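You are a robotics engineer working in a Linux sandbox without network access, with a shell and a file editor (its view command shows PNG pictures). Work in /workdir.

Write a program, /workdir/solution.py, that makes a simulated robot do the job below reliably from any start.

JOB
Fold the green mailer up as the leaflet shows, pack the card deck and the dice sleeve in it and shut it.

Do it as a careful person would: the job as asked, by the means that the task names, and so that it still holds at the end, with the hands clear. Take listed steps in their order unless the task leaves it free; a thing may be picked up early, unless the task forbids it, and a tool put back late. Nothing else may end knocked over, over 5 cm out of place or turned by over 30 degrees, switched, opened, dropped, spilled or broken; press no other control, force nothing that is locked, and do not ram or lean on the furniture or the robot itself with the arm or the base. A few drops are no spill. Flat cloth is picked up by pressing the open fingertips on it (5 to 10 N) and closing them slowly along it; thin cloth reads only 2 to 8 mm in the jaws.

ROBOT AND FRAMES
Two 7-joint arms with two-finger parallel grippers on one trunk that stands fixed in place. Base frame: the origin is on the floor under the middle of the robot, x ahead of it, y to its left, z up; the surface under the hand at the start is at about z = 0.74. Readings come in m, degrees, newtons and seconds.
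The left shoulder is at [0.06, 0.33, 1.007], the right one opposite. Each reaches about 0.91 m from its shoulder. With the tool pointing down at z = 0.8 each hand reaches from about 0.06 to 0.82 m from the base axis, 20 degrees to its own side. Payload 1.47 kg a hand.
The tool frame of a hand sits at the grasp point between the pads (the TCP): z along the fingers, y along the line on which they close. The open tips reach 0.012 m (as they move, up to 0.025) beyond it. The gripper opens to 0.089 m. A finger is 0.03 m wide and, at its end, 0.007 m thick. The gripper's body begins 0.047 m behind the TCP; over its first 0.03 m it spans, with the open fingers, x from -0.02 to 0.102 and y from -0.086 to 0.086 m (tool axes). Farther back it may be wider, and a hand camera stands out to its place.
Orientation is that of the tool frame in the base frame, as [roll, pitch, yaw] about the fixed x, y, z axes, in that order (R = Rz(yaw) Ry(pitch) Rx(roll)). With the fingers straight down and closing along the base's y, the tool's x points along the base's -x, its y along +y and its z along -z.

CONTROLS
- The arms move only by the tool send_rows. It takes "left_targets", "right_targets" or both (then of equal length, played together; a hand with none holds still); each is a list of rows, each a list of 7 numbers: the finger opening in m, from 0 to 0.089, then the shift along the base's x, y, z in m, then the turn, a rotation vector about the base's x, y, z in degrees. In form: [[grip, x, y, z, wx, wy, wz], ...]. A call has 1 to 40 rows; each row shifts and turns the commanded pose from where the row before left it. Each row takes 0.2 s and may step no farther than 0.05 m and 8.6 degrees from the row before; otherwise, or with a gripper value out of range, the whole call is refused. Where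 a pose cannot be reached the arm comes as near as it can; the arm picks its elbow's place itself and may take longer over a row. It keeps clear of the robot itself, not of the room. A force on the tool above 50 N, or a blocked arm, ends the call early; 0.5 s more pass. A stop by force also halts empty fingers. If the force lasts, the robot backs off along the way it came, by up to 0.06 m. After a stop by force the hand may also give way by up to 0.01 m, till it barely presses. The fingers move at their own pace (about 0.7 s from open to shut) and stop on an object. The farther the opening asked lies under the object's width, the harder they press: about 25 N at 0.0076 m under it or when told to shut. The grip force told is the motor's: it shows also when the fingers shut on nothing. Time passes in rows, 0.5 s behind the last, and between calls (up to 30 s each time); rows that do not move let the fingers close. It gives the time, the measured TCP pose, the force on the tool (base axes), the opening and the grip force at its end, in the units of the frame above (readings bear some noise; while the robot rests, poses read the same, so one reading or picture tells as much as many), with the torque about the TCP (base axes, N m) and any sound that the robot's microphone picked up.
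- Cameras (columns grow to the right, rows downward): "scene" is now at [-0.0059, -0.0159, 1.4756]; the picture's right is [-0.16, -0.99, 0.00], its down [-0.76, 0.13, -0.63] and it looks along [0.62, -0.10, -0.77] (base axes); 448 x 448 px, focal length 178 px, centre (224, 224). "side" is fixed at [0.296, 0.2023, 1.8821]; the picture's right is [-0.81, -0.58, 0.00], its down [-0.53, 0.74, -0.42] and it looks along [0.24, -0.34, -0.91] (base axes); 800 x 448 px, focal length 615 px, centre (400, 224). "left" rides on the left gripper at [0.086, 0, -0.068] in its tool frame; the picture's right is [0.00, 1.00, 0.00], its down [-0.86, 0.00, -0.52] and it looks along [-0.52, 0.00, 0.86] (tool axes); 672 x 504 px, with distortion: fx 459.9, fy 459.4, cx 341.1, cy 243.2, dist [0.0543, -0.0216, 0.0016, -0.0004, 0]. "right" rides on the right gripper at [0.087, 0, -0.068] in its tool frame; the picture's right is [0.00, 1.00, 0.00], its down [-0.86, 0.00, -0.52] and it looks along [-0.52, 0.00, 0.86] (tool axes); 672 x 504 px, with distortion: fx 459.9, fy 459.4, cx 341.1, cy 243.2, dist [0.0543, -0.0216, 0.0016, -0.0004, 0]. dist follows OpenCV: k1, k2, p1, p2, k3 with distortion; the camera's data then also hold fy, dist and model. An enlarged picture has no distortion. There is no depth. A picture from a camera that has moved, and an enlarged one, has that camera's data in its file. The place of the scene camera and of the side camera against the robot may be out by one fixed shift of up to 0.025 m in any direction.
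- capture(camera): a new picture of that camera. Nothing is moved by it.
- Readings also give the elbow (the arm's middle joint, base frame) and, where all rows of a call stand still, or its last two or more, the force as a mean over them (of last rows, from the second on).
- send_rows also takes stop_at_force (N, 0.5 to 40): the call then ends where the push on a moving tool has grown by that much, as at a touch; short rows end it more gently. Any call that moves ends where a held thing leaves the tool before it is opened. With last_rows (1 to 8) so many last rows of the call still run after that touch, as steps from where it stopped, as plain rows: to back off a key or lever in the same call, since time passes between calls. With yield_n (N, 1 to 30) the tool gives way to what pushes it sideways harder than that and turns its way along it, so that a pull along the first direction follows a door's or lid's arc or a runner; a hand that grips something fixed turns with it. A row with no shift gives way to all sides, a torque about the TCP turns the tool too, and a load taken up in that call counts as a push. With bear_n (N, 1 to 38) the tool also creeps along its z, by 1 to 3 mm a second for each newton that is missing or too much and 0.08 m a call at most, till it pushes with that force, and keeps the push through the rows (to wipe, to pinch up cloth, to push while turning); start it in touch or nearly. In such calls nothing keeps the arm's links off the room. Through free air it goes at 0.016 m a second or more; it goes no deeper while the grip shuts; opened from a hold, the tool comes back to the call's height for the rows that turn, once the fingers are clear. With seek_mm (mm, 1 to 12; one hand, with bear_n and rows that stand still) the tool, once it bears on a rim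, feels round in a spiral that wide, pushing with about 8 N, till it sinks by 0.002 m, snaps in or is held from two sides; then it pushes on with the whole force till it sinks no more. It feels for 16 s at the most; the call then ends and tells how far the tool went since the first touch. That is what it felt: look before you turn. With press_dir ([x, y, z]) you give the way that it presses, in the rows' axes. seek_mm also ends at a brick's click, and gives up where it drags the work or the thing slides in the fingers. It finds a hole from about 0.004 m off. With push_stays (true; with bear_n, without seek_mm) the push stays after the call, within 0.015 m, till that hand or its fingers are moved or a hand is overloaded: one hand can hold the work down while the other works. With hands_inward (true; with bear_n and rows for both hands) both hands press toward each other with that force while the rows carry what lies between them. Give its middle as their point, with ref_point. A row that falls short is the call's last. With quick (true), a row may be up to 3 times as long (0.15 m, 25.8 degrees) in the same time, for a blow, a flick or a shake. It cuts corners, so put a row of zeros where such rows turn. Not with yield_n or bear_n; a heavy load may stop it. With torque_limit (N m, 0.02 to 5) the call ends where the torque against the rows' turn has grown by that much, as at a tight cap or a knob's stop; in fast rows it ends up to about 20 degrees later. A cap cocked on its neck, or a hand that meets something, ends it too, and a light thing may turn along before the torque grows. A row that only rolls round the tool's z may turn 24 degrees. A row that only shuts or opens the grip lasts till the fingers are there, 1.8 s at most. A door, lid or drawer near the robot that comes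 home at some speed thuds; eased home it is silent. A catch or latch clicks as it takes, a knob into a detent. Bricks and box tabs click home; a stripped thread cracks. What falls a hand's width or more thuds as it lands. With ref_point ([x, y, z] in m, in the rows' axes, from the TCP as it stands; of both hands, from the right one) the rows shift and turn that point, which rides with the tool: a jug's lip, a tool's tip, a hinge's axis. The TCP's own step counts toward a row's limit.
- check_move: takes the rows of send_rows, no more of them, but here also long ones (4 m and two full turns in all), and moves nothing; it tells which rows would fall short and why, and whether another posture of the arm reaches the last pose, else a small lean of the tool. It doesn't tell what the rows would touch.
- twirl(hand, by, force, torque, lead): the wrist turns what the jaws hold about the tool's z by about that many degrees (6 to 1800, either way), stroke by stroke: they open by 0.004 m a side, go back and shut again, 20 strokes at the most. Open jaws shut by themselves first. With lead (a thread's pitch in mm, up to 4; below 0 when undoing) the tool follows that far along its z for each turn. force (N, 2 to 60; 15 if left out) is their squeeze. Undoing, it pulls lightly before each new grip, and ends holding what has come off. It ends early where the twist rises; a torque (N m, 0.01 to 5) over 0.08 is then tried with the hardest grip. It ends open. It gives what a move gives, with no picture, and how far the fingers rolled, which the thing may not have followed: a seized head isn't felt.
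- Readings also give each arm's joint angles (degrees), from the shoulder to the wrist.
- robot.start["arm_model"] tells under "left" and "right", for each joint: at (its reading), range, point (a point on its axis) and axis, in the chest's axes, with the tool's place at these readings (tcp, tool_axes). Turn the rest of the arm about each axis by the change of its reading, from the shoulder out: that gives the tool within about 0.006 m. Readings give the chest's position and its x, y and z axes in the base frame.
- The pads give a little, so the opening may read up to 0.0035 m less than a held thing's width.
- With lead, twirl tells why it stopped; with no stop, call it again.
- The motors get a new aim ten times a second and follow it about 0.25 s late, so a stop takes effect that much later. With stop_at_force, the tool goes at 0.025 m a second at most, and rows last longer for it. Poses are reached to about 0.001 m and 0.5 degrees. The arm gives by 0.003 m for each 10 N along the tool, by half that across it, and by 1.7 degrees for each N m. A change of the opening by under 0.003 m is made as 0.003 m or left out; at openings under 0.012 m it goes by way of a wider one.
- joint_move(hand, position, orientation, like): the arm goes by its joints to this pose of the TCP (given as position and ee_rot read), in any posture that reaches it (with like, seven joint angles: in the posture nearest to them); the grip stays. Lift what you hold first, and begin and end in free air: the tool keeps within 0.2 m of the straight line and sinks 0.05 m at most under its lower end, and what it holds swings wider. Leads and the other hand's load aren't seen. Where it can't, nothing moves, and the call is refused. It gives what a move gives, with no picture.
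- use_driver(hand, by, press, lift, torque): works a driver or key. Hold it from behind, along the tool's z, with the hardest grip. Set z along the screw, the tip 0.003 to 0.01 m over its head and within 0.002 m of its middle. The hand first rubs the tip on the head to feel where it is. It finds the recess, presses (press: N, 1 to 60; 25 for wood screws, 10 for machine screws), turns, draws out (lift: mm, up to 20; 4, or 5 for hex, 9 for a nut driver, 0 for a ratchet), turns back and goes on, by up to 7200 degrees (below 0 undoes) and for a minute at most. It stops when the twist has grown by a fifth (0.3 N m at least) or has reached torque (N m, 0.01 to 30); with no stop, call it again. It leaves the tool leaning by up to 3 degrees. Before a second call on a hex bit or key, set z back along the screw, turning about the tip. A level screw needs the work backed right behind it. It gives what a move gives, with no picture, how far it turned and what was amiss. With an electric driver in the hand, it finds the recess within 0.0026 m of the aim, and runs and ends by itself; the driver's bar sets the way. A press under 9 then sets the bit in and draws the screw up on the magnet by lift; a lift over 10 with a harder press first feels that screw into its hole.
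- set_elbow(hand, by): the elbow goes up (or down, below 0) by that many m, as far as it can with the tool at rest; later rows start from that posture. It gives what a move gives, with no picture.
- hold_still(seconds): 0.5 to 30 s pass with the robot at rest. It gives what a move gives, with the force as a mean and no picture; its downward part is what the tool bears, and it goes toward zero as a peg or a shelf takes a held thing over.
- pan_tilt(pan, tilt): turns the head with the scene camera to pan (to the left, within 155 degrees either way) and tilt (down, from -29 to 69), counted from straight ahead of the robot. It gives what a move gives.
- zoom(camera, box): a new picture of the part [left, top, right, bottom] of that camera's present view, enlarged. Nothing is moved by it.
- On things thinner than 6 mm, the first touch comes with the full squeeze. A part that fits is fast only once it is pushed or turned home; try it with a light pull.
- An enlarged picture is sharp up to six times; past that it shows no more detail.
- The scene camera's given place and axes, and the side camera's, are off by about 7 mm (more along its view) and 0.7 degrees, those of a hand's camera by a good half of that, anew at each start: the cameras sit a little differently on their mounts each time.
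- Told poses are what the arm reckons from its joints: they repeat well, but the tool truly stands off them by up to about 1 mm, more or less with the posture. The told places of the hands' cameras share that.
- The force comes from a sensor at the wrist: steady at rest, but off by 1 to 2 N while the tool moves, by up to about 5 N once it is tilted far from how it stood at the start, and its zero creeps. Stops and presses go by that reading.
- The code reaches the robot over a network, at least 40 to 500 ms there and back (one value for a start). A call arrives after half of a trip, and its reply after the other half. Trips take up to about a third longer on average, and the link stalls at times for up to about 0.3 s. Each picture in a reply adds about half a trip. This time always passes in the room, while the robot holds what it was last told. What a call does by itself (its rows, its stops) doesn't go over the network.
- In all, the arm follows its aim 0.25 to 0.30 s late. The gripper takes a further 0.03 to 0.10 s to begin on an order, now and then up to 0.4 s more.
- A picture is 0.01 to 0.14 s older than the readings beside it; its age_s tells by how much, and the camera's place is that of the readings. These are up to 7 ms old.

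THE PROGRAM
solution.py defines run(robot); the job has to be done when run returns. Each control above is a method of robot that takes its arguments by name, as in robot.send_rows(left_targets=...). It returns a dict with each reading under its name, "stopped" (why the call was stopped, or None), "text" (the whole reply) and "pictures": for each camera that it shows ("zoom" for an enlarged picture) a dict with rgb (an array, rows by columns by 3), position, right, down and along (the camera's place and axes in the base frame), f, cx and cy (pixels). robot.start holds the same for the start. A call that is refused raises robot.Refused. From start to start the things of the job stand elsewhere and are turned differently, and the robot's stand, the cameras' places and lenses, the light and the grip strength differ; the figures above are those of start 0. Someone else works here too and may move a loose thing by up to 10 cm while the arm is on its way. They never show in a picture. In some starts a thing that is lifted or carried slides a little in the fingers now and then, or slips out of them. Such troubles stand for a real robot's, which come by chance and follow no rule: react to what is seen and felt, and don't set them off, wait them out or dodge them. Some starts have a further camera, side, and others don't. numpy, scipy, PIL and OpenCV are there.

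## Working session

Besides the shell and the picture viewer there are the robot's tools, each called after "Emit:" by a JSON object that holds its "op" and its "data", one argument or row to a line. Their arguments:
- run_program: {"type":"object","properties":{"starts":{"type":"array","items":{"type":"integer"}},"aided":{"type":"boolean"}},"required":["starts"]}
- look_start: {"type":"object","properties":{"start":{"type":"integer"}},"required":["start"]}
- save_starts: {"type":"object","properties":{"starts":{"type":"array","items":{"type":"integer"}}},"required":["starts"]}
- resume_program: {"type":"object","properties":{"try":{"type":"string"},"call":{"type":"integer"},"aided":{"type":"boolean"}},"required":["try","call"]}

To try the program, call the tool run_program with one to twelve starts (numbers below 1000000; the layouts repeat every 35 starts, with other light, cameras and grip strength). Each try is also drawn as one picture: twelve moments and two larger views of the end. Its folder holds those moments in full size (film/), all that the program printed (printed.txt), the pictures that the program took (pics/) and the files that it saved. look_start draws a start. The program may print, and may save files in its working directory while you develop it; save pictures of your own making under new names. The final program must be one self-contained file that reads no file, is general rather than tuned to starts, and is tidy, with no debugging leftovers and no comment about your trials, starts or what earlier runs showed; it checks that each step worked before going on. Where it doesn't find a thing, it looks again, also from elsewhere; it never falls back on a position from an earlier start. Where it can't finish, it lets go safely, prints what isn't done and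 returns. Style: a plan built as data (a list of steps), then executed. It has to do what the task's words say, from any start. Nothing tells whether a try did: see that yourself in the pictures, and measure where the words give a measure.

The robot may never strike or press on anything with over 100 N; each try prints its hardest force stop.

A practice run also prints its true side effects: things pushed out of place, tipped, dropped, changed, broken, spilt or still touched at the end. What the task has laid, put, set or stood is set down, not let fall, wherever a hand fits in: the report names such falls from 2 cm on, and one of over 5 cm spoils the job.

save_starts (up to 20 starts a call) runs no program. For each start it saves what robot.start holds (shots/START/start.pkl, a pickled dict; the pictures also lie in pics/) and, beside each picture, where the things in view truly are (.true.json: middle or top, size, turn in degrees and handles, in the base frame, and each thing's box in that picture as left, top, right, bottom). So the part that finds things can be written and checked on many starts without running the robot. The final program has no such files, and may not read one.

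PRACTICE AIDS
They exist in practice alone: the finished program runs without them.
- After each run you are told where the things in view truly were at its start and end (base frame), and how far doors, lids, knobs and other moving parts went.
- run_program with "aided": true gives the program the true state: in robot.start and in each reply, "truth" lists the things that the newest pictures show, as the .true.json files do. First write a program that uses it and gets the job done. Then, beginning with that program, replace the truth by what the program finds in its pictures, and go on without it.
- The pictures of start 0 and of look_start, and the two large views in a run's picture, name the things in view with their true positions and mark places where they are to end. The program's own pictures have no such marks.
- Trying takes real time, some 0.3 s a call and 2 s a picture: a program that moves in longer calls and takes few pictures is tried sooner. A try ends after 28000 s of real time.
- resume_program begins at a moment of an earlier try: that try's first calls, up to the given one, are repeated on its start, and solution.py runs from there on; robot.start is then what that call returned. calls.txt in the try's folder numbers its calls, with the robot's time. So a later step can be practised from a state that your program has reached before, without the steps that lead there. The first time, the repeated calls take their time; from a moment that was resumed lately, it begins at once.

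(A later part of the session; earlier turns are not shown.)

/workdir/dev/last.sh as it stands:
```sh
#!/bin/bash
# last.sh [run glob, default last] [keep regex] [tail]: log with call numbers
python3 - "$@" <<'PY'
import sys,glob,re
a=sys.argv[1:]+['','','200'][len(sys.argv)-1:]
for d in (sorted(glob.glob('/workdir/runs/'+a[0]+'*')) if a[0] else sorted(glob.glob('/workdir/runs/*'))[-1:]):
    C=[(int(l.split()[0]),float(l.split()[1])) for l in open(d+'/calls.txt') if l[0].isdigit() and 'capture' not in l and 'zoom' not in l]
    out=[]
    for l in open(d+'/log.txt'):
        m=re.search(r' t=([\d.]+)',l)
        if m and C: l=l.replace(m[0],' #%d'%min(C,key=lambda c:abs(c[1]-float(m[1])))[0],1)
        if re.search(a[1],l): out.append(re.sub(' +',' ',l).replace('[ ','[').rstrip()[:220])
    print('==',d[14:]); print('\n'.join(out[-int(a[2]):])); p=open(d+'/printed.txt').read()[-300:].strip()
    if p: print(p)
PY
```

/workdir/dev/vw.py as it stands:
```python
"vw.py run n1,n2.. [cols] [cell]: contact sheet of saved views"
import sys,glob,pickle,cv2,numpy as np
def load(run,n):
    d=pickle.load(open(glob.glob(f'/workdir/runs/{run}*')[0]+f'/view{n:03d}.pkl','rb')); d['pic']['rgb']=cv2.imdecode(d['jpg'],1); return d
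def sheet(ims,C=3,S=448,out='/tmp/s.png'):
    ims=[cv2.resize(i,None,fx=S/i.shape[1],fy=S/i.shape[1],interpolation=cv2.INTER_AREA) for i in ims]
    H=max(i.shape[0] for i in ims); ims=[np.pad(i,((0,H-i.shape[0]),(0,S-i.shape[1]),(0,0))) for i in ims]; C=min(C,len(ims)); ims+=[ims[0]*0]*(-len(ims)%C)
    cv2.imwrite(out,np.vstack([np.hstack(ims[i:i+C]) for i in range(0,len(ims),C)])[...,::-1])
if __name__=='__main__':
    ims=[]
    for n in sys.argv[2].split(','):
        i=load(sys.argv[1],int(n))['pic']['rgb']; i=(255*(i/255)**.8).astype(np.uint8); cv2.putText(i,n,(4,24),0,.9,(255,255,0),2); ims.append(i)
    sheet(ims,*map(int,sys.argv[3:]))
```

```bash
cd /workdir; cat dev/dbg.py | head -120; dev/last.sh 056_start42 '' 70
```

```text
# ======== debug shim ========
import sys as _s, builtins as _b, pickle as _p
_log=open('log.txt','w'); _J=[]; _D=[]; _N=[0]
def print(*a): _b.print(*a,file=_log,flush=True)
_TR={'front wall':'front','back wall':'back','lid':'lid','tuck flap':'tuck'}
for _x in SIDES: _TR.update({NAME[_x]+' '+k:(v,_x) for k,v in{'front ear':'front ear','back ear':'back ear','outer wall':'outer','wall top':'ridge','inner wall':'inner','lid wing':'wing'}.items()})
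def _k(p): return p[:2] if isinstance(p,str) else (p[0][0]+('e' if 'ear' in p[0] else '')+'LR'[p[1]>0])
def _where():
    f=_s._getframe(2); o=[]
    while f and f.f_code.co_name not in('run','attempt','carry_out'):
        n=f.f_code.co_name
        if n not in('go','trace','play','sweep','jaws','_play','back_off'): o.append(f'{n}:{f.f_lineno}')
        f=f.f_back
    return '<'.join(x if i==len(o)-1 or i==0 and len(o)>2 else x.split(':')[0] for i,x in enumerate(o))
_T={}; _A={}; _IN={}
def _take(r):
    for t in r.get('truth',[]):
        o=_T.get(t['name'])
        if o and t['name'] in('card deck','dice sleeve') and not any(getattr(v,'name',0)==t['name'] for v in _J[0].holds.values()) and np.linalg.norm(np.subtract(o['centre'],t['centre']))>.008:
            it=_J[0].deck if t['name'][0]=='c' else _J[0].dice
            if np.linalg.norm(it.pose[:2,3]/1000-t['centre'][:2])>.012 and abs(t['centre'][1])>.1 or t.get('tilt',0)>20: print('  MOVED',t['name'],o['centre'],t['centre'],t['yaw'],t.get('tilt'))
        _T[t['name']]=t
        if 'now' in t: _A[_TR[t['name'][13:]]]=t['now']
def _truth(r):
    o=''
    for t in r.get('truth',[]):
        if t['name']=='green mailer' and _J[0].mailer.pose is not None:
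            P=_J[0].mailer.pose; d=np.array(t['centre'])*1000-P[:3,3]; o+=f" dbox={d[0]:.0f},{d[1]:.0f},{d[2]:.0f},{wrap(t['yaw']-yaw_of(P)):.0f}"
    tb=_T.get('green mailer')
    for t in r.get('truth',[]):
        if tb and t['name'] in('card deck','dice sleeve') and not any(getattr(v,'name',0)==t['name'] for v in _J[0].holds.values()):
            q=np.r_[apply(np.linalg.inv(on_table(*np.array(tb['centre'][:2])*1000,tb['yaw'])),np.array(t['centre'])*1000),wrap(t['yaw']-tb['yaw'],180),t.get('tilt',0)]
            if np.hypot(*q[:2])<80 and np.abs(q-_IN.get(t['name'],0)).max()>2.5: _IN[t['name']]=q; o+=f" IN{t['name'][:4]}="+','.join(f'{x:.0f}' for x in q)
    for s,it in _J[0].holds.items():
        if isinstance(it,Item):
            for t in r.get('truth',[]):
                if t['name']==it.name: o+=' held='+','.join(f'{x:.0f}' for x in apply(np.linalg.inv(_J[0].arms.pose(s)),np.array(t['centre'])*1000))+f" tilt={t.get('tilt')}"
    return o+' '+' '.join(f"{_k(_TR[t['name'][13:]])}={t['now']:.0f}" for t in r.get('truth',[]) if 'now' in t and min(abs(t['now']),abs(t['now']-90))>2.5)
_play0=Arms.play
def _play(self,frames,**k):
    try: _play0(self,frames,**k)
    finally:
        r=self.reply; _take(r); o=f"{_where()} t={r['time_s']:.1f}"
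        for s in frames[0]:
            if self.aim[s][2,3]>1000: continue
            _q=self.reading(s,'joint angles'); _l=np.degrees(self.kinematics[s].limits); _m=np.minimum(_q-_l[:,0],_l[:,1]-_q)
            if (_m.min()<8 or _q[5]<0) and not hasattr(type(self.robot),'fake'): o+=f' !!J{_m.argmin()+1}:'+','.join(f'{x:.0f}' for x in _q)
            e=(self.pose(s)-frames[-1][s][0])[:3,3]; o+=f" |{NAME[s][0]} e={','.join(f'{x:.0f}' for x in e)} F={','.join(f'{x:.0f}' for x in self.reading(s,'force'))} g={self.opening(s):.1f}"
        odd=[str(v)[:160] for k_,v in r.items() if 'reach' in k_ or k_=='stopped' and v]+[l[:60] for l in r['text'].splitlines() if 'heard' in l]
        if '|' in o or odd: print(o.replace('-0,','0,').replace('-0 ','0 ')+_truth(r),*(['!!']+odd if odd else []))
Arms.play=_play
_post0=Kinematics.posture
def _post(self,poses):
    q,m=_post0(self,poses)
    if m<8 and len(poses)>1: print('  !! margin',round(m),np.round(q).astype(int).tolist(),_where())
    return q,m
Kinematics.posture=_post
_init0=Job.__init__
def _init(self,robot):
    _J.append(self)
    if 'arm_model' not in robot.start: robot.start.update(_S17)
    _init0(self,robot)
Job.__init__=_init
_view0=Eyes.view
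def _view(self,camera,*a):
    r=self.robot.capture(camera=camera); _take(r); j=_J[0]
    _D.append(dict(where=_where(),cam=camera,t=j.arms.reply['time_s'],truth=r.get('truth'),known=dict(_A),mounts=dict(self.mounts),things={k:v for k,v in _T.items() if 'now' not in v},pose=j.mailer.pose,angle=dict(j.mailer.angle),holds={s:str(v) for s,v in j.holds.items()},
        pic={k:v for k,v in r['pictures'][camera].items() if k!='rgb'},jpg=cv2.imencode('.png',r['pictures'][camera]['rgb'])[1]))
    if not hasattr(type(self.robot),'fake'): _p.dump(_D[-1],open(f'view{len(_D):03d}.pkl','wb'))
    return View(camera,r['pictures'][camera],self.mounts)
Eyes.view=_view
def _terr(th,name,per=360):
    t=_T.get(name)
    if not t: return np.round([*th.pose[:2,3],yaw_of(th.pose)]).tolist()
    return 'err='+','.join(f'{x:.1f}' for x in (*(th.pose[:2,3]-np.array(t['centre'][:2])*1000),wrap(yaw_of(th.pose)-t['yaw']-90*(name=='card deck'),per)))
_Q=[0]; _fit0=fit
def fit(*a,**k): _Q[0]=_fit0(*a,**k); return _Q[0]
_look0=Job.look
def _look(self,*c):
    if hasattr(type(self.eyes.robot),'fake'):
        [self.view_from(s,self.lookout(s)) for s in self.free_hands()]; self.eyes.robot.fake(self); return []
    n=len(_D); r=_look0(self,*c); m=self.mailer
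    if len(_D)>n: print('  look',_where().split('<')[-1],f'v{len(_D)} q={_Q[0]:.2f}',_terr(m,'green mailer'),' '.join(f'{_k(k)}={m.angle[k]:.0f}/{_A.get(k,0):.0f}' for k in dict.fromkeys(('front','back','lid')+tuple(c)) if abs(m.angle[k])>3 or k in c),f'edge={self.edge}'*int(m.angle['front']<20))
    return r
Job.look=_look
_li0=locate_item; _se0=search; _S=[0]
def search(*a): r=_se0(*a); _S[0]=r[0][1]; return r
def locate_item(item,*a,**k):
    _Q[0]=0; r=_li0(item,*a,**k); print('  item',item.name[:4],_where().split('<')[0],f'v{len(_D)} {r} s={_S[0]:.2f} q={_Q[0]:.2f}',_terr(item,item.name,180) if r else ''); return r
_ag0=agreement
def agreement(*a):
    r=_ag0(*a)
    if r<.85: print('  agree',_where(),f'v{len(_D)} {r:.2f}')
    return r
def _fake(r):
    global survey,calibrate,locate_item,agreement,table_edge,in_tray,View
    def survey(job):
        job.edge=r.edge; [job.stand_by(s) for s in SIDES]; job.mailer.pose=on_table(*r.box)
        for it,p in zip((job.deck,job.dice),r.items): it.pose=on_table(*p,0); it.seen=True
    locate_item=agreement=lambda *a,**k:1; table_edge=lambda v:None; View=lambda *a:None; globals()['fit']=lambda *a,**k:1; n=[0]
    def in_tray(job,item):
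        job.look(); n[0]+=1
        if n[0] in(1,3): return False
        item.pose=shift(0,31*(n[0] in(4,6)),0)@berth(job,item)[0]; return True
# ---- step dumps / resume
import base64 as _64
_RES=None; _END=99
class _Count:
    def __init__(s,r): s._r=r; s.start=r.start; s.Refused=r.Refused
    def __getattr__(s,n):
        f=getattr(s._r,n)
        def g(**k): _N[0]+=1; return f(**k)
        return g
def _state(job):
    return dict(job={k:v for k,v in job.__dict__.items() if k not in('arms','eyes','mailer','deck','dice','holds','sight','sighted')},holds=dict(job.holds),things={k:dict(pose=getattr(job,k).pose,angle=dict(getattr(job,k).angle),seen=getattr(getattr(job,k),'seen',0),locked=set(job.mailer.locked)) for k in('mailer','deck','dice')},
        aim=job.arms.aim,grip=job.arms.grip,eyes={k:v for k,v in job.eyes.__dict__.items() if k!='robot'},A=_A,T=_T,call=_N[0],start={k:job.arms.robot.start[k] for k in('arm_model','chest axes','chest position')})
_plan0=plan
def plan(job):
    steps=_plan0(job); first=0
== 056_start42
take:1130<fetch<pack:1276 #476 |l e=7,-2,36 F=0,1,8 g=87.2 dbox=4,-1,32,-1 rL=97 iL=84 !! stopped in row 4 (left hand): the force on the tool changed by as much as was asked; the commanded pose now lies on the row's line
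Could not pack the card deck: the fingers came down on the card deck
relieve<stand_clear:758 #477 |l e=0,0,0 F=0,1,8 g=87.2 dbox=4,-1,32,-1 rL=97 iL=84
stand_clear:761 #478 |l e=-2,-1,-4 F=0,-1,0 g=88.8 dbox=4,2,0,1 rL=97 iL=84
 look v69 q=0.93 err=-0.9,-0.3,0.1 fr=90/90 ba=91/90
STEP 11 pack call=485
 item card in_tray v69 False s=0.94 q=0.01
swing:401<hover<find<fetch<pack:1276 #488 |l e=0,0,0 F=0,-1,0 g=88.8 dbox=1,0,0,-0 rL=97 iL=84
hover:1106<find<fetch<pack:1276 #489 |l e=0,0,0 F=0,-1,0 g=88.8 dbox=1,0,0,-0 rL=97 iL=84
 item card hover:1107 v70 True s=2.52 q=0.24 err=-15.0,-17.0,-89.8
swing:401<hover<find<fetch<pack:1276 #493 |l e=0,0,0 F=0,-1,0 g=88.8 dbox=1,0,0,-0 rL=97 iL=84
hover:1106<find<fetch<pack:1276 #494 |l e=0,0,0 F=0,-1,0 g=88.8 dbox=1,0,0,-0 rL=97 iL=84
 item card hover:1107 v71 True s=2.77 q=0.35 err=-0.8,14.2,-4.0
swing:401<hover<find<fetch<pack:1276 #498 |l e=0,0,0 F=0,-1,0 g=88.8 dbox=1,0,0,-0 rL=97 iL=84
hover:1106<find<fetch<pack:1276 #499 |l e=0,0,1 F=0,0,0 g=88.8 dbox=1,0,0,-0 rL=97 iL=84
 item card hover:1107 v72 True s=2.59 q=0.52 err=-2.3,0.7,-0.5
hover:1106<find<fetch<pack:1276 #501 |l e=0,0,0 F=0,0,0 g=88.8 dbox=1,0,0,-0 rL=97 iL=84
 item card hover:1107 v73 True s=2.52 q=0.20 err=-14.9,-17.2,89.7
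swing:401<hover<find<fetch<pack:1276 #505 |l e=0,0,0 F=0,-1,0 g=88.8 dbox=1,0,0,-0 rL=97 iL=84
hover:1106<find<fetch<pack:1276 #506 |l e=0,0,0 F=0,0,0 g=88.8 dbox=1,0,0,-0 rL=97 iL=84
 item card hover:1107 v74 True s=2.78 q=0.33 err=-1.0,14.4,-3.9
 item card find:1117 v75 True s=2.65 q=0.00 err=7.0,-8.0,-1.0
swing:401<hover<find<fetch<pack:1276 #514 |l e=0,0,0 F=0,-1,0 g=88.8 dbox=1,0,0,-0 rL=97 iL=84
hover:1106<find<fetch<pack:1276 #515 |l e=0,0,0 F=0,-1,0 g=88.8 dbox=1,0,0,-0 rL=97 iL=84
 item card hover:1107 v76 True s=2.57 q=0.15 err=-6.2,29.5,4.2
hover:1106<find<fetch<pack:1276 #517 |l e=0,0,0 F=0,-1,0 g=88.8 dbox=1,0,0,-0 rL=97 iL=84
 item card hover:1107 v77 True s=3.05 q=0.97 err=-2.2,0.9,0.3
hover:1106<find<fetch<pack:1276 #519 |l e=0,0,0 F=0,-1,0 g=88.8 dbox=1,0,0,-0 rL=97 iL=84
 item card hover:1107 v78 True s=2.52 q=0.18 err=-14.8,-17.2,-89.9
swing:401<hover<find<fetch<pack:1276 #523 |l e=0,0,0 F=0,0,0 g=88.8 dbox=1,0,0,-0 rL=97 iL=84
hover:1106<find<fetch<pack:1276 #524 |l e=0,0,0 F=0,0,0 g=88.8 dbox=1,0,0,-0 rL=97 iL=84
 item card hover:1107 v79 True s=3.29 q=1.00 err=-2.2,0.1,-0.0
swing:401<hover<find<fetch<pack:1276 #528 |l e=0,0,0 F=0,0,0 g=88.8 dbox=1,0,0,-0 rL=97 iL=84
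hover:1106<find<fetch<pack:1276 #529 |l e=0,0,0 F=0,0,0 g=88.8 dbox=1,0,0,-0 rL=97 iL=84
 item card hover:1107 v80 True s=3.17 q=1.00 err=-1.3,-0.8,-0.0
 item card find:1117 v81 True s=3.17 q=0.00 err=-1.0,6.0,-7.0
swing:401<hover<find<fetch<pack:1276 #536 |l e=0,0,1 F=0,0,1 g=88.8 dbox=1,0,0,-0 rL=97 iL=84
hover:1106<find<fetch<pack:1276 #537 |l e=-1,0,0 F=0,0,0 g=88.8 dbox=1,0,0,-0 rL=97 iL=84
 item card hover:1107 v82 True s=2.55 q=0.16 err=-33.0,-19.7,90.0
swing:401<hover<find<fetch<pack:1276 #541 |l e=0,0,0 F=0,0,0 g=88.8 dbox=1,0,0,-0 rL=97 iL=84
hover:1106<find<fetch<pack:1276 #542 |l e=0,0,0 F=0,0,0 g=88.8 dbox=1,0,0,-0 rL=97 iL=84
 item card hover:1107 v83 True s=2.82 q=0.35 err=-1.3,14.8,-4.0
swing:401<hover<find<fetch<pack:1276 #546 |l e=0,0,0 F=0,0,0 g=88.8 dbox=1,0,0,-0 rL=97 iL=84
hover:1106<find<fetch<pack:1276 #547 |l e=0,0,0 F=0,0,0 g=88.8 dbox=1,0,0,-0 rL=97 iL=84
 item card hover:1107 v84 True s=2.59 q=0.54 err=-2.2,0.8,-0.4
hover:1106<find<fetch<pack:1276 #549 |l e=0,0,0 F=0,0,0 g=88.8 dbox=1,0,0,-0 rL=97 iL=84
 item card hover:1107 v85 True s=2.50 q=0.18 err=-15.2,-17.2,89.6
swing:401<hover<find<fetch<pack:1276 #553 |l e=0,0,0 F=0,0,1 g=88.8 dbox=1,0,0,-0 rL=97 iL=84
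hover:1106<find<fetch<pack:1276 #554 |l e=0,0,0 F=0,0,0 g=88.8 dbox=1,0,0,-0 rL=97 iL=84
 item card hover:1107 v86 True s=2.80 q=0.35 err=-1.0,14.2,-4.0
 item card find:1117 v87 True s=2.22 q=0.00 err=-1.0,27.0,-31.0
swing:401<hover<find<fetch<pack:1276 #561 |l e=0,-1,0 F=0,0,0 g=88.8 dbox=1,0,0,-0 rL=97 iL=84
hover:1106<find<fetch<pack:1276 #562 |l e=0,0,0 F=0,0,0 g=88.8 dbox=1,0,0,-0 rL=97 iL=84
 item card hover:1107 v88 True s=2.47 q=0.42 err=-0.2,0.6,-0.1
swing:401<hover<find<fetch<pack:1276 #566 |l e=0,0,0 F=0,0,0 g=88.8 dbox=1,0,0,-0 rL=97 iL=84
hover:1106<find<fetch<pack:1276 #567 |l e=0,0,0 F=0,0,0 g=88.8 dbox=1,0,0,-0 rL=97 iL=84
 item card hover:1107 v89 True s=2.51 q=0.04 err=-31.5,-14.3,61.4
swing:401<hover<find<fetch<pack:1276 #571 |l e=0,0,1 F=0,0,0 g=88.8 dbox=1,0,0,-0 rL=97 iL=84
hover:1106<find<fetch<pack:1276 #572 |l e=0,1,0 F=0,0,0 g=88.8 dbox=1,0,0,-0 rL=97 iL=84
 item card hover:1107 v90 True s=3.11 q=1.00 err=-2.0,0.3,-0.0
swing:401<hover<find<fetch<pack:1276 #576 |l e=0,0,1 F=0,0,0 g=88.8 dbox=1,0,0,-0 rL=97 iL=84
hover:1106<find<fetch<pack:1276 #577 |l e=0,0,0 F=0,0,0 g=88.8 dbox=1,0,0,-0 rL=97 iL=84
 item card hover:1107 v91 True s=2.52 q=0.18 err=-14.9,-17.0,89.9
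swing:401<hover<find<fetch<pack:1276 #581 |l e=1,0,1 F=0,0,0 g=88.8 dbox=1,0,0,-0 rL=97 iL=84
hover:1106<find<fetch<pack:1276 #582 |l e=0,0,0 F=0,0,0 g=88.8 dbox=1,0,0,-0 rL=97 iL=84
 item card hover:1107 v92 True s=3.28 q=1.00 err=-2.0,-0.1,-0.1
 item card find:1117 v93 False s=1.04 q=0.00
 item card find:1117 v94 False s=1.03 q=0.00
Could not pack the card deck: the card deck is not to be found
Not done: pack the card deck; pack the dice sleeve; fold the wings and the tuck; keep the dice sleeve clear of the wings; shut the lid; press the lid home
```

```bash
cd /workdir; dev/last.sh 056_start42 '' 2000 | awk '/STEP 10/{f=1} f' | cut -c1-190 | head -95
```

```text
STEP 10 roll_side call=321
swing:401<hold_front<put_at<roll_side:1066 #324 |l e=0,0,0 F=0,0,0 g=31.6 dbox=0,0,0,-1 fr=87 beL=85
hold_front:813<put_at<roll_side:1066 #326 |l e=0,0,0 F=1,0,0 g=31.6 dbox=0,0,0,-1 fr=87 beL=85
pinch:665<hold_front<put_at<roll_side:1066 #327 |l e=0,0,0 F=1,0,0 g=15.6 dbox=0,0,0,-1 fr=87 beL=85
pinch:665<hold_front<put_at<roll_side:1066 #328 |l e=0,0,0 F=1,0,1 g=7.6 dbox=0,0,0,-1 fr=87 beL=85
pinch:666<hold_front<put_at<roll_side:1066 #329 |l e=0,0,0 F=1,0,0 g=2.0 dbox=-1,0,0,0 fr=87 beL=85
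glide:689<hold_front<put_at<roll_side:1066 #330 |l e=0,-1,0 F=1,0,1 g=2.0 dbox=-1,-1,0,0 beL=85
glide:689<carry<put_at<roll_side:1066 #331 |l e=1,1,0 F=1,0,0 g=2.0 dbox=0,1,0,0 beL=85
glide:689<carry<put_at<roll_side:1066 #332 |l e=0,0,0 F=1,0,0 g=2.0 dbox=-1,0,0,0 beL=85
carry:856<put_at<roll_side:1066 #333 |l e=0,0,18 F=0,0,1 g=2.0 dbox=0,1,-6,0 beL=85 !! stopped in row 6 (left hand): the force on the tool changed by as much as was asked; the commanded pose
relieve:376<carry<put_at<roll_side:1066 #334 |l e=0,0,0 F=0,0,0 g=2.0 dbox=0,1,-6,0 beL=85
let_go:673<carry<put_at<roll_side:1066 #335 |l e=0,0,0 F=0,0,0 g=28.0 dbox=0,1,0,0 beL=85
let_go:675<carry<put_at<roll_side:1066 #336 |l e=0,0,0 F=0,0,0 g=28.0 dbox=0,1,0,0 beL=85
 look roll_side:1066 v48 q=0.91 err=-0.0,-0.5,0.2 fr=89/88 ba=91/90
swing:401<hold_side<roll_side:1067 #345 |r e=0,1,0 F=0,0,1 g=32.0 dbox=0,0,0,-0
hold_side<roll_side:1067 #347 |r e=0,0,0 F=0,0,1 g=32.0 dbox=0,0,0,-0 beL=85
hold_side<roll_side:1067 #348 |r e=0,0,-1 F=0,0,1 g=32.0 dbox=0,0,0,-0 beL=85
pinch:665<hold_side<roll_side:1067 #349 |r e=0,0,0 F=0,0,1 g=22.0 dbox=0,0,0,-0 beL=85
pinch:665<hold_side<roll_side:1067 #350 |r e=0,0,0 F=0,0,1 g=14.0 dbox=0,0,0,-0 beL=85
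pinch:666<hold_side<roll_side:1067 #351 |r e=0,0,-1 F=0,0,1 g=6.4 dbox=0,0,0,-0 beL=85
 look roll_side:1068 v50 q=0.87 err=-0.7,0.3,0.3 fr=90/88 ba=90/90
swing<roll_side:1076 #355 |l e=0,1,0 F=1,1,0 g=0.0 dbox=1,-0,0,-0
glide:689<curl_flap<gather_flap<roll_side:1081 #356 |r e=0,0,0 F=0,0,1 g=6.4 dbox=1,-0,1,-0
curl_flap:1014<gather_flap<roll_side:1081 #357 |l e=0,0,0 F=1,1,0 g=0.0 dbox=0,-0,-0,-0
curl_flap:1015<gather_flap<roll_side:1081 #358 |l e=0,0,1 F=0,1,0 g=0.0 dbox=0,-0,1,-0 rL=3 oL=6
glide:689<curl_flap<gather_flap<roll_side:1081 #359 |r e=0,0,0 F=0,0,1 g=6.4 dbox=1,-0,1,-0 iL=7 rL=8 oL=17
curl_flap:1017<gather_flap<roll_side:1081 #360 |l e=0,0,1 F=1,1,1 g=0.0 dbox=1,-0,0,-0 iL=3 rL=3 oL=87
curl_flap:1019<gather_flap<roll_side:1081 #361 |l e=1,0,4 F=0,2,5 g=0.0 dbox=1,-1,0,-0 rL=73 iL=6
curl_flap:1020<gather_flap<roll_side:1081 #362 |l e=0,0,2 F=0,0,4 g=0.0 dbox=1,-0,0,-0 rL=104 iL=11
curl_flap:1021<gather_flap<roll_side:1081 #363 |l e=1,0,1 F=1,0,0 g=0.0 dbox=1,-0,0,-0 iL=4 rL=77
curl_flap:1022<gather_flap<roll_side:1081 #364 |l e=0,0,1 F=1,0,1 g=63.6 dbox=1,-0,0,-0 rL=87 iL=5 oL=78
curl_flap:1023<gather_flap<roll_side:1081 #365 |l e=0,-1,1 F=1,0,1 g=52.4 dbox=1,-0,0,-0 rL=93 iL=7 oL=84
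gather_flap<roll_side:1081 #366 |l e=0,0,1 F=0,0,0 g=43.6 dbox=1,-0,0,-0 rL=93 iL=8 oL=87
gather_flap<roll_side:1081 #367 |l e=0,0,1 F=2,0,1 g=43.6 dbox=1,-0,0,-0 rL=96 iL=10 oL=87
gather_flap<roll_side:1081 #368 |l e=0,0,1 F=0,-1,1 g=41.6 dbox=1,-0,0,-0 rL=104 iL=18
gather_flap<roll_side:1081 #369 |l e=0,0,1 F=1,-1,1 g=30.8 dbox=1,-0,0,-0 rL=104 iL=38
gather_flap<roll_side:1081 #370 |l e=0,-1,1 F=0,0,1 g=22.0 dbox=1,-0,0,-0 rL=104 iL=54
seat_tabs<roll_side:1082 #371 |l e=0,1,0 F=2,2,-3 g=7.2 dbox=1,-0,5,1 rL=75 iL=104
seat_tabs<roll_side:1082 #372 |l e=0,0,0 F=1,1,-3 g=7.2 dbox=2,1,6,-0 rL=76 iL=104
pinch:666<seat_tabs<roll_side:1082 #373 |l e=0,0,0 F=1,1,-3 g=7.2 dbox=2,1,6,-0 rL=76 iL=104
seat_tabs<roll_side:1082 #374 |l e=1,0,4 F=0,0,6 g=6.8 dbox=1,-1,0,-0 !! heard: click, click
relieve:376<seat_tabs<roll_side:1082 #375 |l e=0,0,0 F=0,0,0 g=6.8 dbox=1,-0,1,-0
seat_tabs<roll_side:1082 #376 |l e=0,0,0 F=1,0,0 g=20.4 dbox=1,-0,0,-0
seat_tabs<roll_side:1082 #377 |l e=-1,0,0 F=1,0,0 g=20.4 dbox=1,-0,0,-0
seat_tabs<roll_side:1082 #378 |l e=0,0,0 F=1,-1,0 g=20.4 dbox=1,-0,0,-0
seat_tabs<roll_side:1082 #379 |l e=0,0,0 F=1,0,0 g=20.4 dbox=1,-0,0,-0
let_go:673 #380 |r e=0,0,0 F=0,0,1 g=27.6 dbox=1,-0,0,-0
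let_go:675 #381 |r e=-1,0,0 F=0,0,1 g=27.6 dbox=1,-0,0,-0
 look v52 q=0.92 err=-0.6,-0.1,0.5 fr=90/89 ba=90/90 oL=90/90
STEP 11 pack call=389
swing:401<hold_front<put_at<pack:1274 #392 |l e=-1,0,-1 F=0,0,0 g=32.4 dbox=1,0,0,-0
hold_front:813<put_at<pack:1274 #394 |l e=0,0,0 F=0,0,0 g=32.4 dbox=1,0,0,-0
pinch:665<hold_front<put_at<pack:1274 #395 |l e=0,0,0 F=0,0,0 g=16.4 dbox=1,0,0,-0
pinch:665<hold_front<put_at<pack:1274 #396 |l e=0,0,0 F=0,0,0 g=8.4 dbox=1,0,0,-0
pinch:666<hold_front<put_at<pack:1274 #397 |l e=0,0,0 F=0,0,0 g=2.0 dbox=-0,0,0,-0
glide:689<hold_front<put_at<pack:1274 #398 |l e=0,0,0 F=0,0,0 g=2.0 dbox=-0,0,0,-0
glide:689<carry<put_at<pack:1274 #399 |l e=0,0,0 F=0,0,0 g=2.0 dbox=-0,1,0,-0
glide:689<carry<put_at<pack:1274 #400 |l e=1,1,0 F=1,0,0 g=2.0 dbox=0,1,-1,0
carry:856<put_at<pack:1274 #401 |l e=1,-1,18 F=0,0,1 g=2.0 dbox=0,0,-6,0 !! stopped in row 5 (left hand): the force on the tool changed by as much as was asked; the commanded pose now lies o
relieve:376<carry<put_at<pack:1274 #402 |l e=-1,1,0 F=1,0,0 g=2.0 dbox=-1,1,-6,0
let_go:673<carry<put_at<pack:1274 #403 |l e=-1,0,0 F=1,0,0 g=28.0 dbox=-1,1,0,0
let_go:675<carry<put_at<pack:1274 #404 |l e=-1,2,0 F=0,0,0 g=28.0 dbox=-1,1,0,0
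 look pack:1274 v55 q=0.95 err=-0.2,-0.4,0.4 fr=90/90 ba=91/90
 item card in_tray v55 False s=0.56 q=0.00
swing:401<hover<find<fetch<pack:1276 #413 |l e=0,0,0 F=1,-1,0 g=88.8 dbox=0,0,0,-0
hover:1106<find<fetch<pack:1276 #414 |l e=0,0,0 F=1,-1,0 g=88.8 dbox=0,0,0,-0
 item card hover:1107 v56 True s=3.05 q=1.00 err=-0.3,0.6,0.1
take:1129<fetch<pack:1276 #416 |l e=0,0,0 F=0,-1,0 g=88.8 dbox=0,0,0,-0
take:1130<fetch<pack:1276 #417 |l e=0,0,0 F=1,0,0 g=88.8 dbox=0,0,0,-0
take:1132<fetch<pack:1276 #418 |l e=0,0,1 F=1,0,0 g=88.8 dbox=0,0,0,-0
pinch:665<take<fetch<pack:1276 #419 |l e=0,0,0 F=1,-1,0 g=75.6 dbox=0,0,0,-0
pinch:665<take<fetch<pack:1276 #420 |l e=0,0,0 F=0,-1,0 g=67.6 dbox=0,0,0,-0
pinch:666<take<fetch<pack:1276 #421 |l e=0,0,0 F=1,-1,0 g=59.2 dbox=0,0,0,-0
take:1135<fetch<pack:1276 #422 |l e=0,0,0 F=0,-1,-1 g=59.2 dbox=0,0,0,-0 held=-11,1,16 tilt=0
bring:1167<fetch<pack:1276 #423 |l e=0,-1,0 F=0,0,-1 g=59.2 dbox=0,0,0,-0 held=-12,-0,17 tilt=0
bring:1167<fetch<pack:1276 #426 |l e=0,0,0 F=0,-1,0 g=48.8 dbox=0,-4,0,2 held=7,126,94 tilt=0
Could not pack the card deck: the card deck slipped out
relieve<stand_clear:758 #427 |l e=0,0,0 F=0,-1,0 g=48.8 dbox=0,-4,0,2
stand_clear:760 #428 |l e=0,0,0 F=0,-1,0 g=68.8 dbox=0,-4,0,2
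stand_clear:761 #429 |l e=0,0,1 F=0,-1,0 g=68.8 dbox=0,-4,0,2
 look v59 q=0.95 err=-0.6,-0.0,0.5 fr=90/90 ba=91/90
STEP 11 pack call=437
 item card in_tray v59 False s=0.97 q=0.09
swing:401<hover<find<fetch<pack:1276 #440 |l e=0,0,1 F=1,-1,0 g=88.8 dbox=1,0,0,-1
hover:1106<find<fetch<pack:1276 #441 |l e=0,0,0 F=0,0,0 g=88.8 dbox=1,0,0,-1
 item card hover:1107 v60 False s=0.51 q=0.00
 item card find:1117 v61 True s=2.68 q=0.00 err=7.0,-5.0,-3.0
swing:401<hover<find<fetch<pack:1276 #449 |l e=0,0,0 F=1,-1,0 g=88.8 dbox=1,0,0,-1
hover:1106<find<fetch<pack:1276 #450 |l e=0,0,0 F=1,0,0 g=88.8 dbox=1,0,0,-1
 item card hover:1107 v62 True s=2.65 q=0.07 err=-8.2,18.1,28.9
swing:401<hover<find<fetch<pack:1276 #454 |l e=0,0,0 F=1,-1,0 g=88.8 dbox=1,0,0,-1
hover:1106<find<fetch<pack:1276 #455 |l e=0,0,0 F=0,0,0 g=88.8 dbox=1,0,0,-1
 item card hover:1107 v63 True s=3.16 q=0.85 err=-1.5,0.8,0.4
hover:1106<find<fetch<pack:1276 #457 |l e=0,0,0 F=0,0,0 g=88.8 dbox=1,0,0,-1
 item card hover:1107 v64 True s=2.53 q=0.54 err=-2.2,1.1,-0.2
```

```bash
cd /workdir; dev/last.sh 056_start42 '' 2000 | awk '/STEP 10/{f=1} f' | cut -c1-190 | sed -n '96,118p' | grep -v 'swing:401\|hover:1106'; dev/py dev/vw.py 056_start42 62,63,64,73 2 560
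```

```text
take:1129<fetch<pack:1276 #459 |l e=4,1,6 F=3,1,9 g=86.8 dbox=2,5,27,-1 rL=97 iL=84
take:1130<fetch<pack:1276 #460 |l e=7,-4,36 F=0,0,8 g=87.6 dbox=1,-5,35,-3 rL=97 iL=84 !! stopped in row 4 (left hand): the force on the tool changed by as much as was asked; the commanded p
Could not pack the card deck: the fingers came down on the card deck
relieve<stand_clear:758 #461 |l e=0,0,0 F=0,1,8 g=87.6 dbox=1,-5,35,-3 rL=97 iL=84
stand_clear:761 #462 |l e=-2,1,-5 F=0,0,0 g=88.8 dbox=-0,0,0,-1 rL=97 iL=84
 look v66 q=0.95 err=-0.7,-0.5,0.0 fr=90/90 ba=91/90
STEP 11 pack call=469
 item card in_tray v66 False s=0.90 q=0.05
 item card hover:1107 v67 True s=2.60 q=0.51 err=-2.3,1.5,-0.3
take:1129<fetch<pack:1276 #475 |l e=4,1,6 F=2,1,9 g=86.8 dbox=3,5,28,-1 rL=97 iL=84
take:1130<fetch<pack:1276 #476 |l e=7,-2,36 F=0,1,8 g=87.2 dbox=4,-1,32,-1 rL=97 iL=84 !! stopped in row 4 (left hand): the force on the tool changed by as much as was asked; the commanded p
Could not pack the card deck: the fingers came down on the card deck
relieve<stand_clear:758 #477 |l e=0,0,0 F=0,1,8 g=87.2 dbox=4,-1,32,-1 rL=97 iL=84
stand_clear:761 #478 |l e=-2,-1,-4 F=0,-1,0 g=88.8 dbox=4,2,0,1 rL=97 iL=84
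 look v69 q=0.93 err=-0.9,-0.3,0.1 fr=90/90 ba=91/90
STEP 11 pack call=485
 item card in_tray v69 False s=0.94 q=0.01
 item card hover:1107 v70 True s=2.52 q=0.24 err=-15.0,-17.0,-89.8
```

View /tmp/s.png

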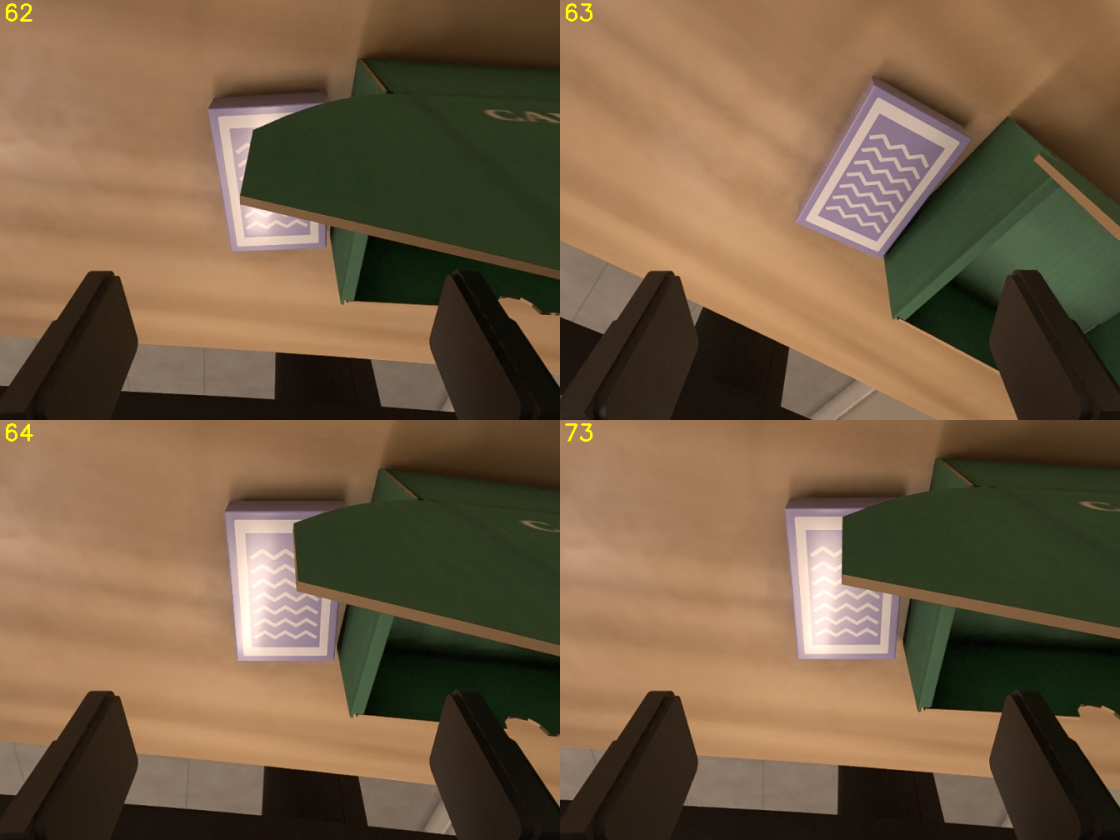

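```bash
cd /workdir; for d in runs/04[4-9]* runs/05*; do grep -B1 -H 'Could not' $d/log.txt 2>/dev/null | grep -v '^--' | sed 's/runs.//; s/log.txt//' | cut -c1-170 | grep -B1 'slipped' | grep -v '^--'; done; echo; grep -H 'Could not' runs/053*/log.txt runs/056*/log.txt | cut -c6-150
```

```text
044_start10/-bring<clear_away:1103 t=44.0 |l e=0,1,0 F=0,0,0 g=48.9 dbox=0,-1,0,-0 held=223,52,58 tilt=0 
044_start10/:Could not put the card deck aside: the card deck slipped out
044_start4/-bring<clear_away:1103 t=97.3 |r e=0,0,0 F=0,0,0 g=15.9 dbox=1,-1,0,0 held=35,-2,59 tilt=0 
044_start4/:Could not put the dice sleeve aside: the dice sleeve slipped out
044_start4/-bring<pack:1138 t=915.0 |r e=0,0,0 F=1,0,0 g=15.9 dbox=-1,-0,0,-0 held=2,14,98 tilt=0 
044_start4/:Could not pack the dice sleeve: the dice sleeve slipped out
052_start15/-bring:1123<fetch<pack:1208 t=936.1 |l e=0,-1,0 F=0,0,0 g=48.4 dbox=1,0,0,0 held=-72,116,94 tilt=0 
052_start15/:Could not pack the card deck: the card deck slipped out
052_start15/-bring:1123<fetch<pack:1208 t=1052.8 |r e=0,0,0 F=-1,-1,1 g=16.0 dbox=1,0,0,0 held=-165,-11,95 tilt=0 
052_start15/:Could not pack the dice sleeve: the dice sleeve slipped out
052_start4/-take:1091<settle<pack<fold_flaps:1269 t=1206.0 |l e=0,0,0 F=0,0,0 g=15.9 dbox=0,-0,0,-0 held=-0,-10,58 tilt=0 wR=104 wL=93 tu=6
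052_start4/:Could not fold the wings and the tuck: the dice sleeve slipped out
053_start16/-take<clear_away:1167 t=53.2 |l e=0,0,0 F=0,0,0 g=48.8 dbox=2,1,0,1 held=-5,-0,57 tilt=0 
053_start16/:Could not put the card deck aside: the card deck slipped out
056_start38/-bring<clear_away:1188 t=50.2 |l e=0,0,0 F=0,0,0 g=49.0 dbox=3,-2,0,-0 held=-3,3,58 tilt=0 
056_start38/:Could not put the card deck aside: the card deck slipped out
056_start41/-take:1135<fetch<pack:1276 t=772.5 |l e=-1,0,0 F=0,0,0 g=48.4 dbox=1,-0,0,-1 held=-9,0,57 tilt=0 
056_start41/:Could not pack the card deck: the card deck slipped out
056_start42/-bring:1167<fetch<pack:1276 t=808.6 |l e=0,0,0 F=0,-1,0 g=48.8 dbox=0,-4,0,2 held=7,126,94 tilt=0 
056_start42/:Could not pack the card deck: the card deck slipped out

053_start16/log.txt:Could not put the card deck aside: the card deck slipped out
053_start16/log.txt:Could not press the lid home: a crease stands at 62 degrees
053_start17/log.txt:Could not put the card deck aside: the left hand shut to 48.6 mm and missed its hold
053_start18/log.txt:Could not put the card deck aside: the left hand shut to 48.9 mm and missed its hold
056_start38/log.txt:Could not put the card deck aside: the card deck slipped out
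056_start41/log.txt:Could not pack the card deck: the card deck slipped out
056_start42/log.txt:Could not pack the card deck: the card deck slipped out
056_start42/log.txt:Could not pack the card deck: the fingers came down on the card deck
056_start42/log.txt:Could not pack the card deck: the fingers came down on the card deck
056_start42/log.txt:Could not pack the card deck: the card deck is not to be found
056_start44/log.txt:Could not roll in the right side wall: the right hand shut to 0.0 mm and missed its hold
056_start44/log.txt:Could not roll in the right side wall: the back wall has fallen back
056_start44/log.txt:Could not roll in the right side wall: the back wall has fallen back
056_start44/log.txt:Could not roll in the right side wall: the back wall has fallen back
```

```bash
cd /workdir; dev/last.sh 056_start44 '' 2000 | awk '/STEP 9/{f=1} f' | cut -c1-170 | grep -v 'pinch:665\|let_go' | head -75
```

```text
STEP 9 roll_side call=239
swing:401<hold_front<put_at<roll_side:1066 #242 |r e=1,0,0 F=1,0,0 g=32.5 dbox=-0,-0,0,-1 beR=83 ba=64 beL=84
hold_front:813<put_at<roll_side:1066 #244 |r e=0,0,0 F=0,0,0 g=32.5 dbox=-0,-0,0,-1 beR=83 ba=64 beL=84
pinch:666<hold_front<put_at<roll_side:1066 #247 |r e=0,0,0 F=0,0,0 g=2.0 dbox=-0,1,0,0 beR=83 ba=64 beL=84
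glide:689<hold_front<put_at<roll_side:1066 #248 |r e=0,0,0 F=0,0,0 g=2.0 dbox=-0,1,0,0 beR=83 ba=64 beL=84
glide:689<carry<put_at<roll_side:1066 #249 |r e=0,0,0 F=0,0,0 g=2.0 dbox=-0,1,-3,0 fr=84 beR=83 ba=64 beL=84
glide:689<carry<put_at<roll_side:1066 #250 |r e=0,0,0 F=0,0,0 g=2.0 dbox=-1,1,-3,0 fr=84 beR=83 ba=64 beL=84
carry:856<put_at<roll_side:1066 #251 |r e=0,0,18 F=0,0,0 g=2.0 dbox=0,1,-6,0 beR=83 ba=64 beL=84 !! stopped in row 6 (right hand): the force on the tool changed by as muc
relieve:376<carry<put_at<roll_side:1066 #252 |r e=0,0,0 F=0,0,0 g=2.0 dbox=0,1,-6,0 beR=83 ba=64 beL=84
 look roll_side:1066 v41 q=0.86 err=-0.1,-0.3,0.4 fr=88/88 ba=65/64
swing:401<hold_side<roll_side:1067 #263 |l e=0,-1,1 F=0,0,1 g=32.5 dbox=0,0,0,-0 beL=84 ba=64 beR=83
 agree confirm:747<hold_side<roll_side:1067 v42 0.77
swing:401<raise_back<hold_side<roll_side:1067 #267 |r e=0,0,1 F=0,0,0 g=23.6 dbox=0,0,0,-0 beR=83 beL=84 ba=64
raise_back:846<hold_side<roll_side:1067 #268 |r e=0,0,0 F=0,0,0 g=23.6 dbox=0,0,0,-0 beR=83 ba=64 beL=84
pinch:666<raise_back<hold_side<roll_side:1067 #271 |r e=0,0,1 F=0,0,0 g=2.0 dbox=-1,0,0,-0 beR=84 ba=64 beL=84
glide:689<raise_back<hold_side<roll_side:1067 #272 |r e=0,0,1 F=1,0,1 g=2.0 dbox=2,2,0,-2 beR=82 fr=87
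hold_side<roll_side:1067 #273 |l e=0,0,0 F=0,0,0 g=32.5 dbox=2,2,0,-2 beR=82 beL=84
hold_side<roll_side:1067 #274 |l e=0,0,0 F=0,0,0 g=32.5 dbox=2,2,0,-2 beR=82 beL=84 fr=87
pinch:666<hold_side<roll_side:1067 #277 |l e=-1,0,-1 F=-2,1,0 g=2.4 dbox=2,0,0,-1 beR=83 fr=87
 look roll_side:1068 v43 q=0.89 err=0.5,0.0,1.0 fr=82/87 ba=91/91
swing<roll_side:1076 #286 |r e=0,0,1 F=1,-1,0 g=0.0 dbox=-1,-0,0,-1 fr=87
glide:689<curl_flap<gather_flap<roll_side:1081 #287 |l e=0,0,0 F=0,0,0 g=2.0 dbox=-0,0,1,-0 oL=7 fr=87
curl_flap:1014<gather_flap<roll_side:1081 #288 |r e=0,0,1 F=0,0,0 g=0.0 dbox=-0,0,1,-0 oL=7 fr=87
curl_flap:1015<gather_flap<roll_side:1081 #289 |r e=0,0,0 F=1,-1,0 g=0.0 dbox=-0,0,1,-0 oL=7 rR=3 oR=5 fr=87
glide:689<curl_flap<gather_flap<roll_side:1081 #290 |l e=0,0,0 F=-1,0,0 g=2.0 dbox=0,1,1,-0 iR=9 rR=10 fr=87 oR=15
curl_flap:1017<gather_flap<roll_side:1081 #291 |r e=0,0,2 F=1,-1,1 g=0.0 dbox=0,1,0,-0 iR=10 rR=78 oR=56 fr=87
curl_flap:1019<gather_flap<roll_side:1081 #292 |r e=0,0,2 F=0,-1,2 g=0.0 dbox=0,1,0,-0 iR=9 rR=98 oR=64 fr=87
curl_flap:1020<gather_flap<roll_side:1081 #293 |r e=1,-2,8 F=-4,-4,15 g=0.0 dbox=0,2,0,-0 iR=34 rR=76 oR=70 feR=93
curl_flap:1021<gather_flap<roll_side:1081 #294 |r e=1,0,1 F=0,0,0 g=0.0 dbox=0,1,0,-0 iR=22 rR=84 oR=62
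curl_flap:1022<gather_flap<roll_side:1081 #295 |r e=0,0,1 F=0,0,0 g=62.7 dbox=0,1,0,-0 iR=18 beR=86 rR=68 oR=30 fr=87
curl_flap:1023<gather_flap<roll_side:1081 #296 |r e=1,0,2 F=0,-1,1 g=52.0 dbox=0,1,0,-0 iR=24 beR=86 rR=97 oR=35 fr=87
gather_flap<roll_side:1081 #297 |r e=3,-3,4 F=1,-4,4 g=44.9 dbox=-1,3,0,-0 iR=22 feR=101 beR=105 rR=97 oR=42 fr=87
gather_flap<roll_side:1081 #298 |r e=3,-4,7 F=-1,-5,12 g=45.2 dbox=-1,3,0,-0 iR=18 feR=100 beR=105 rR=100 oR=42 fr=87
gather_flap<roll_side:1081 #300 |r e=0,-1,0 F=1,0,2 g=39.6 dbox=0,1,0,-0 iR=24 feR=150 beR=158 oR=33 rR=123 fr=87
gather_flap<roll_side:1081 #301 |r e=-1,0,0 F=0,0,0 g=30.8 dbox=0,1,0,-0 feR=135 iR=24 beR=142 oR=22 rR=133 fr=87
gather_flap<roll_side:1081 #302 |r e=0,0,-1 F=0,0,0 g=21.6 dbox=0,1,0,-0 feR=126 beR=124 iR=24 oR=14 rR=138 fr=87
seat_tabs<roll_side:1082 #303 |r e=0,0,-1 F=0,0,0 g=7.1 dbox=0,-0,0,-0 feR=113 beR=117 iR=24 oR=13 rR=138 fr=87
seat_tabs<roll_side:1082 #304 |r e=0,0,-1 F=0,0,0 g=0.0 dbox=0,-0,0,-0 feR=110 beR=114 iR=24 oR=12 rR=138 fr=87
pinch:666<seat_tabs<roll_side:1082 #305 |r e=0,0,-1 F=0,0,0 g=0.0 dbox=0,-0,0,-0 feR=109 beR=112 iR=24 oR=11 rR=138 fr=87
Could not roll in the right side wall: the right hand shut to 0.0 mm and missed its hold
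relieve<stand_clear:758 #306 |r e=0,0,-1 F=0,0,0 g=0.0 dbox=0,-0,0,-0 feR=108 beR=111 iR=24 oR=11 rR=138 fr=87
stand_clear:761 #307 |r e=0,0,-2 F=0,0,0 g=0.0 dbox=0,-0,0,-0 feR=107 fr=87 beR=110
relieve<stand_clear:758 #308 |l e=0,0,0 F=0,0,0 g=2.0 dbox=0,-0,0,-0 feR=107 fr=87 beR=110
stand_clear:760 #309 |l e=0,0,0 F=0,0,0 g=21.9 dbox=0,-0,0,-0 beL=84 iR=13 feR=93 fr=87 ba=76
stand_clear:761 #310 |l e=0,0,0 F=0,0,0 g=21.9 dbox=0,-0,0,-0 iR=13 beL=84 feR=93 rR=82 oR=22 fr=87
 look v45 q=0.87 err=-0.0,0.5,0.1 fr=88/87 ba=76/76 oR=26/22
STEP 9 roll_side call=320
swing:401<hold_side<roll_side:1067 #323 |l e=0,0,0 F=0,0,0 g=32.0 dbox=0,-1,0,-0 beL=84 fr=87 ba=76 feR=93
 agree confirm:747<hold_side<roll_side:1067 v46 0.81
hold_side<roll_side:1067 #325 |l e=0,0,0 F=0,0,0 g=32.5 dbox=0,-1,0,-0 beL=84 fr=87 ba=76 feR=93
hold_side<roll_side:1067 #326 |l e=0,0,0 F=0,0,0 g=32.0 dbox=0,-1,0,-0 beL=84 fr=87 ba=76 feR=93
pinch:666<hold_side<roll_side:1067 #329 |l e=0,0,0 F=0,0,0 g=2.0 dbox=1,-1,0,-0 fr=87 ba=75
hold_side<roll_side:1067 #330 |l e=3,-5,16 F=-4,0,24 g=3.2 dbox=2,-1,0,-0 feL=97 beL=97 ba=79
relieve:376<hold_side<roll_side:1067 #331 |l e=1,0,2 F=-1,1,4 g=2.4 dbox=5,-5,0,1 ba=79
 look roll_side:1068 v47 q=0.98 err=0.0,0.4,0.4 fr=84/92 ba=79/79
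Could not roll in the right side wall: the back wall has fallen back
relieve<stand_clear:758 #333 |l e=0,0,0 F=0,0,1 g=2.0 dbox=-0,-0,0,-0 ba=79
stand_clear:760 #334 |l e=0,0,0 F=0,0,0 g=21.9 dbox=-1,-1,0,-0 beL=84 ba=76
stand_clear:761 #335 |l e=0,0,0 F=0,0,0 g=21.9 dbox=-1,-1,0,-0 beL=84 ba=76
 look v49 q=0.90 err=0.6,0.8,0.1 fr=88/88 ba=77/76 oR=26/22
STEP 9 roll_side call=343
swing:401<hold_side<roll_side:1067 #346 |l e=0,0,0 F=0,0,0 g=31.6 dbox=-1,-1,0,-0 beL=84 ba=76
hold_side<roll_side:1067 #348 |l e=0,0,0 F=0,0,0 g=31.6 dbox=-1,-1,0,-0 beL=84 ba=76
hold_side<roll_side:1067 #349 |l e=0,0,-1 F=0,0,0 g=31.6 dbox=-1,-1,0,-0 beL=84 ba=76
pinch:666<hold_side<roll_side:1067 #352 |l e=0,0,0 F=0,0,0 g=2.0 dbox=0,0,0,-0 ba=75
hold_side<roll_side:1067 #353 |l e=4,-6,16 F=-3,0,24 g=3.6 dbox=1,0,0,-0 feL=99 beL=99 ba=79
relieve:376<hold_side<roll_side:1067 #354 |l e=1,0,3 F=-1,1,5 g=2.4 dbox=4,-5,0,1 ba=78
 look roll_side:1068 v51 q=0.97 err=0.7,-0.1,0.2 fr=82/91 ba=78/78
Could not roll in the right side wall: the back wall has fallen back
relieve<stand_clear:758 #356 |l e=0,0,0 F=-1,0,3 g=2.0 dbox=0,-1,0,-0 ba=78
stand_clear:760 #357 |l e=0,0,-1 F=0,0,0 g=21.9 dbox=0,-1,0,-0 beL=84 ba=76
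stand_clear:761 #358 |l e=-1,1,0 F=0,0,0 g=21.9 dbox=0,-1,0,-0 beL=84 ba=76
 look v53 q=0.92 err=-0.1,0.4,0.2 fr=88/88 ba=76/76 oR=26/22
STEP 9 roll_side call=366
swing:401<hold_side<roll_side:1067 #369 |l e=0,-1,1 F=0,0,1 g=31.6 dbox=0,-0,0,-0 beL=84 ba=76
```

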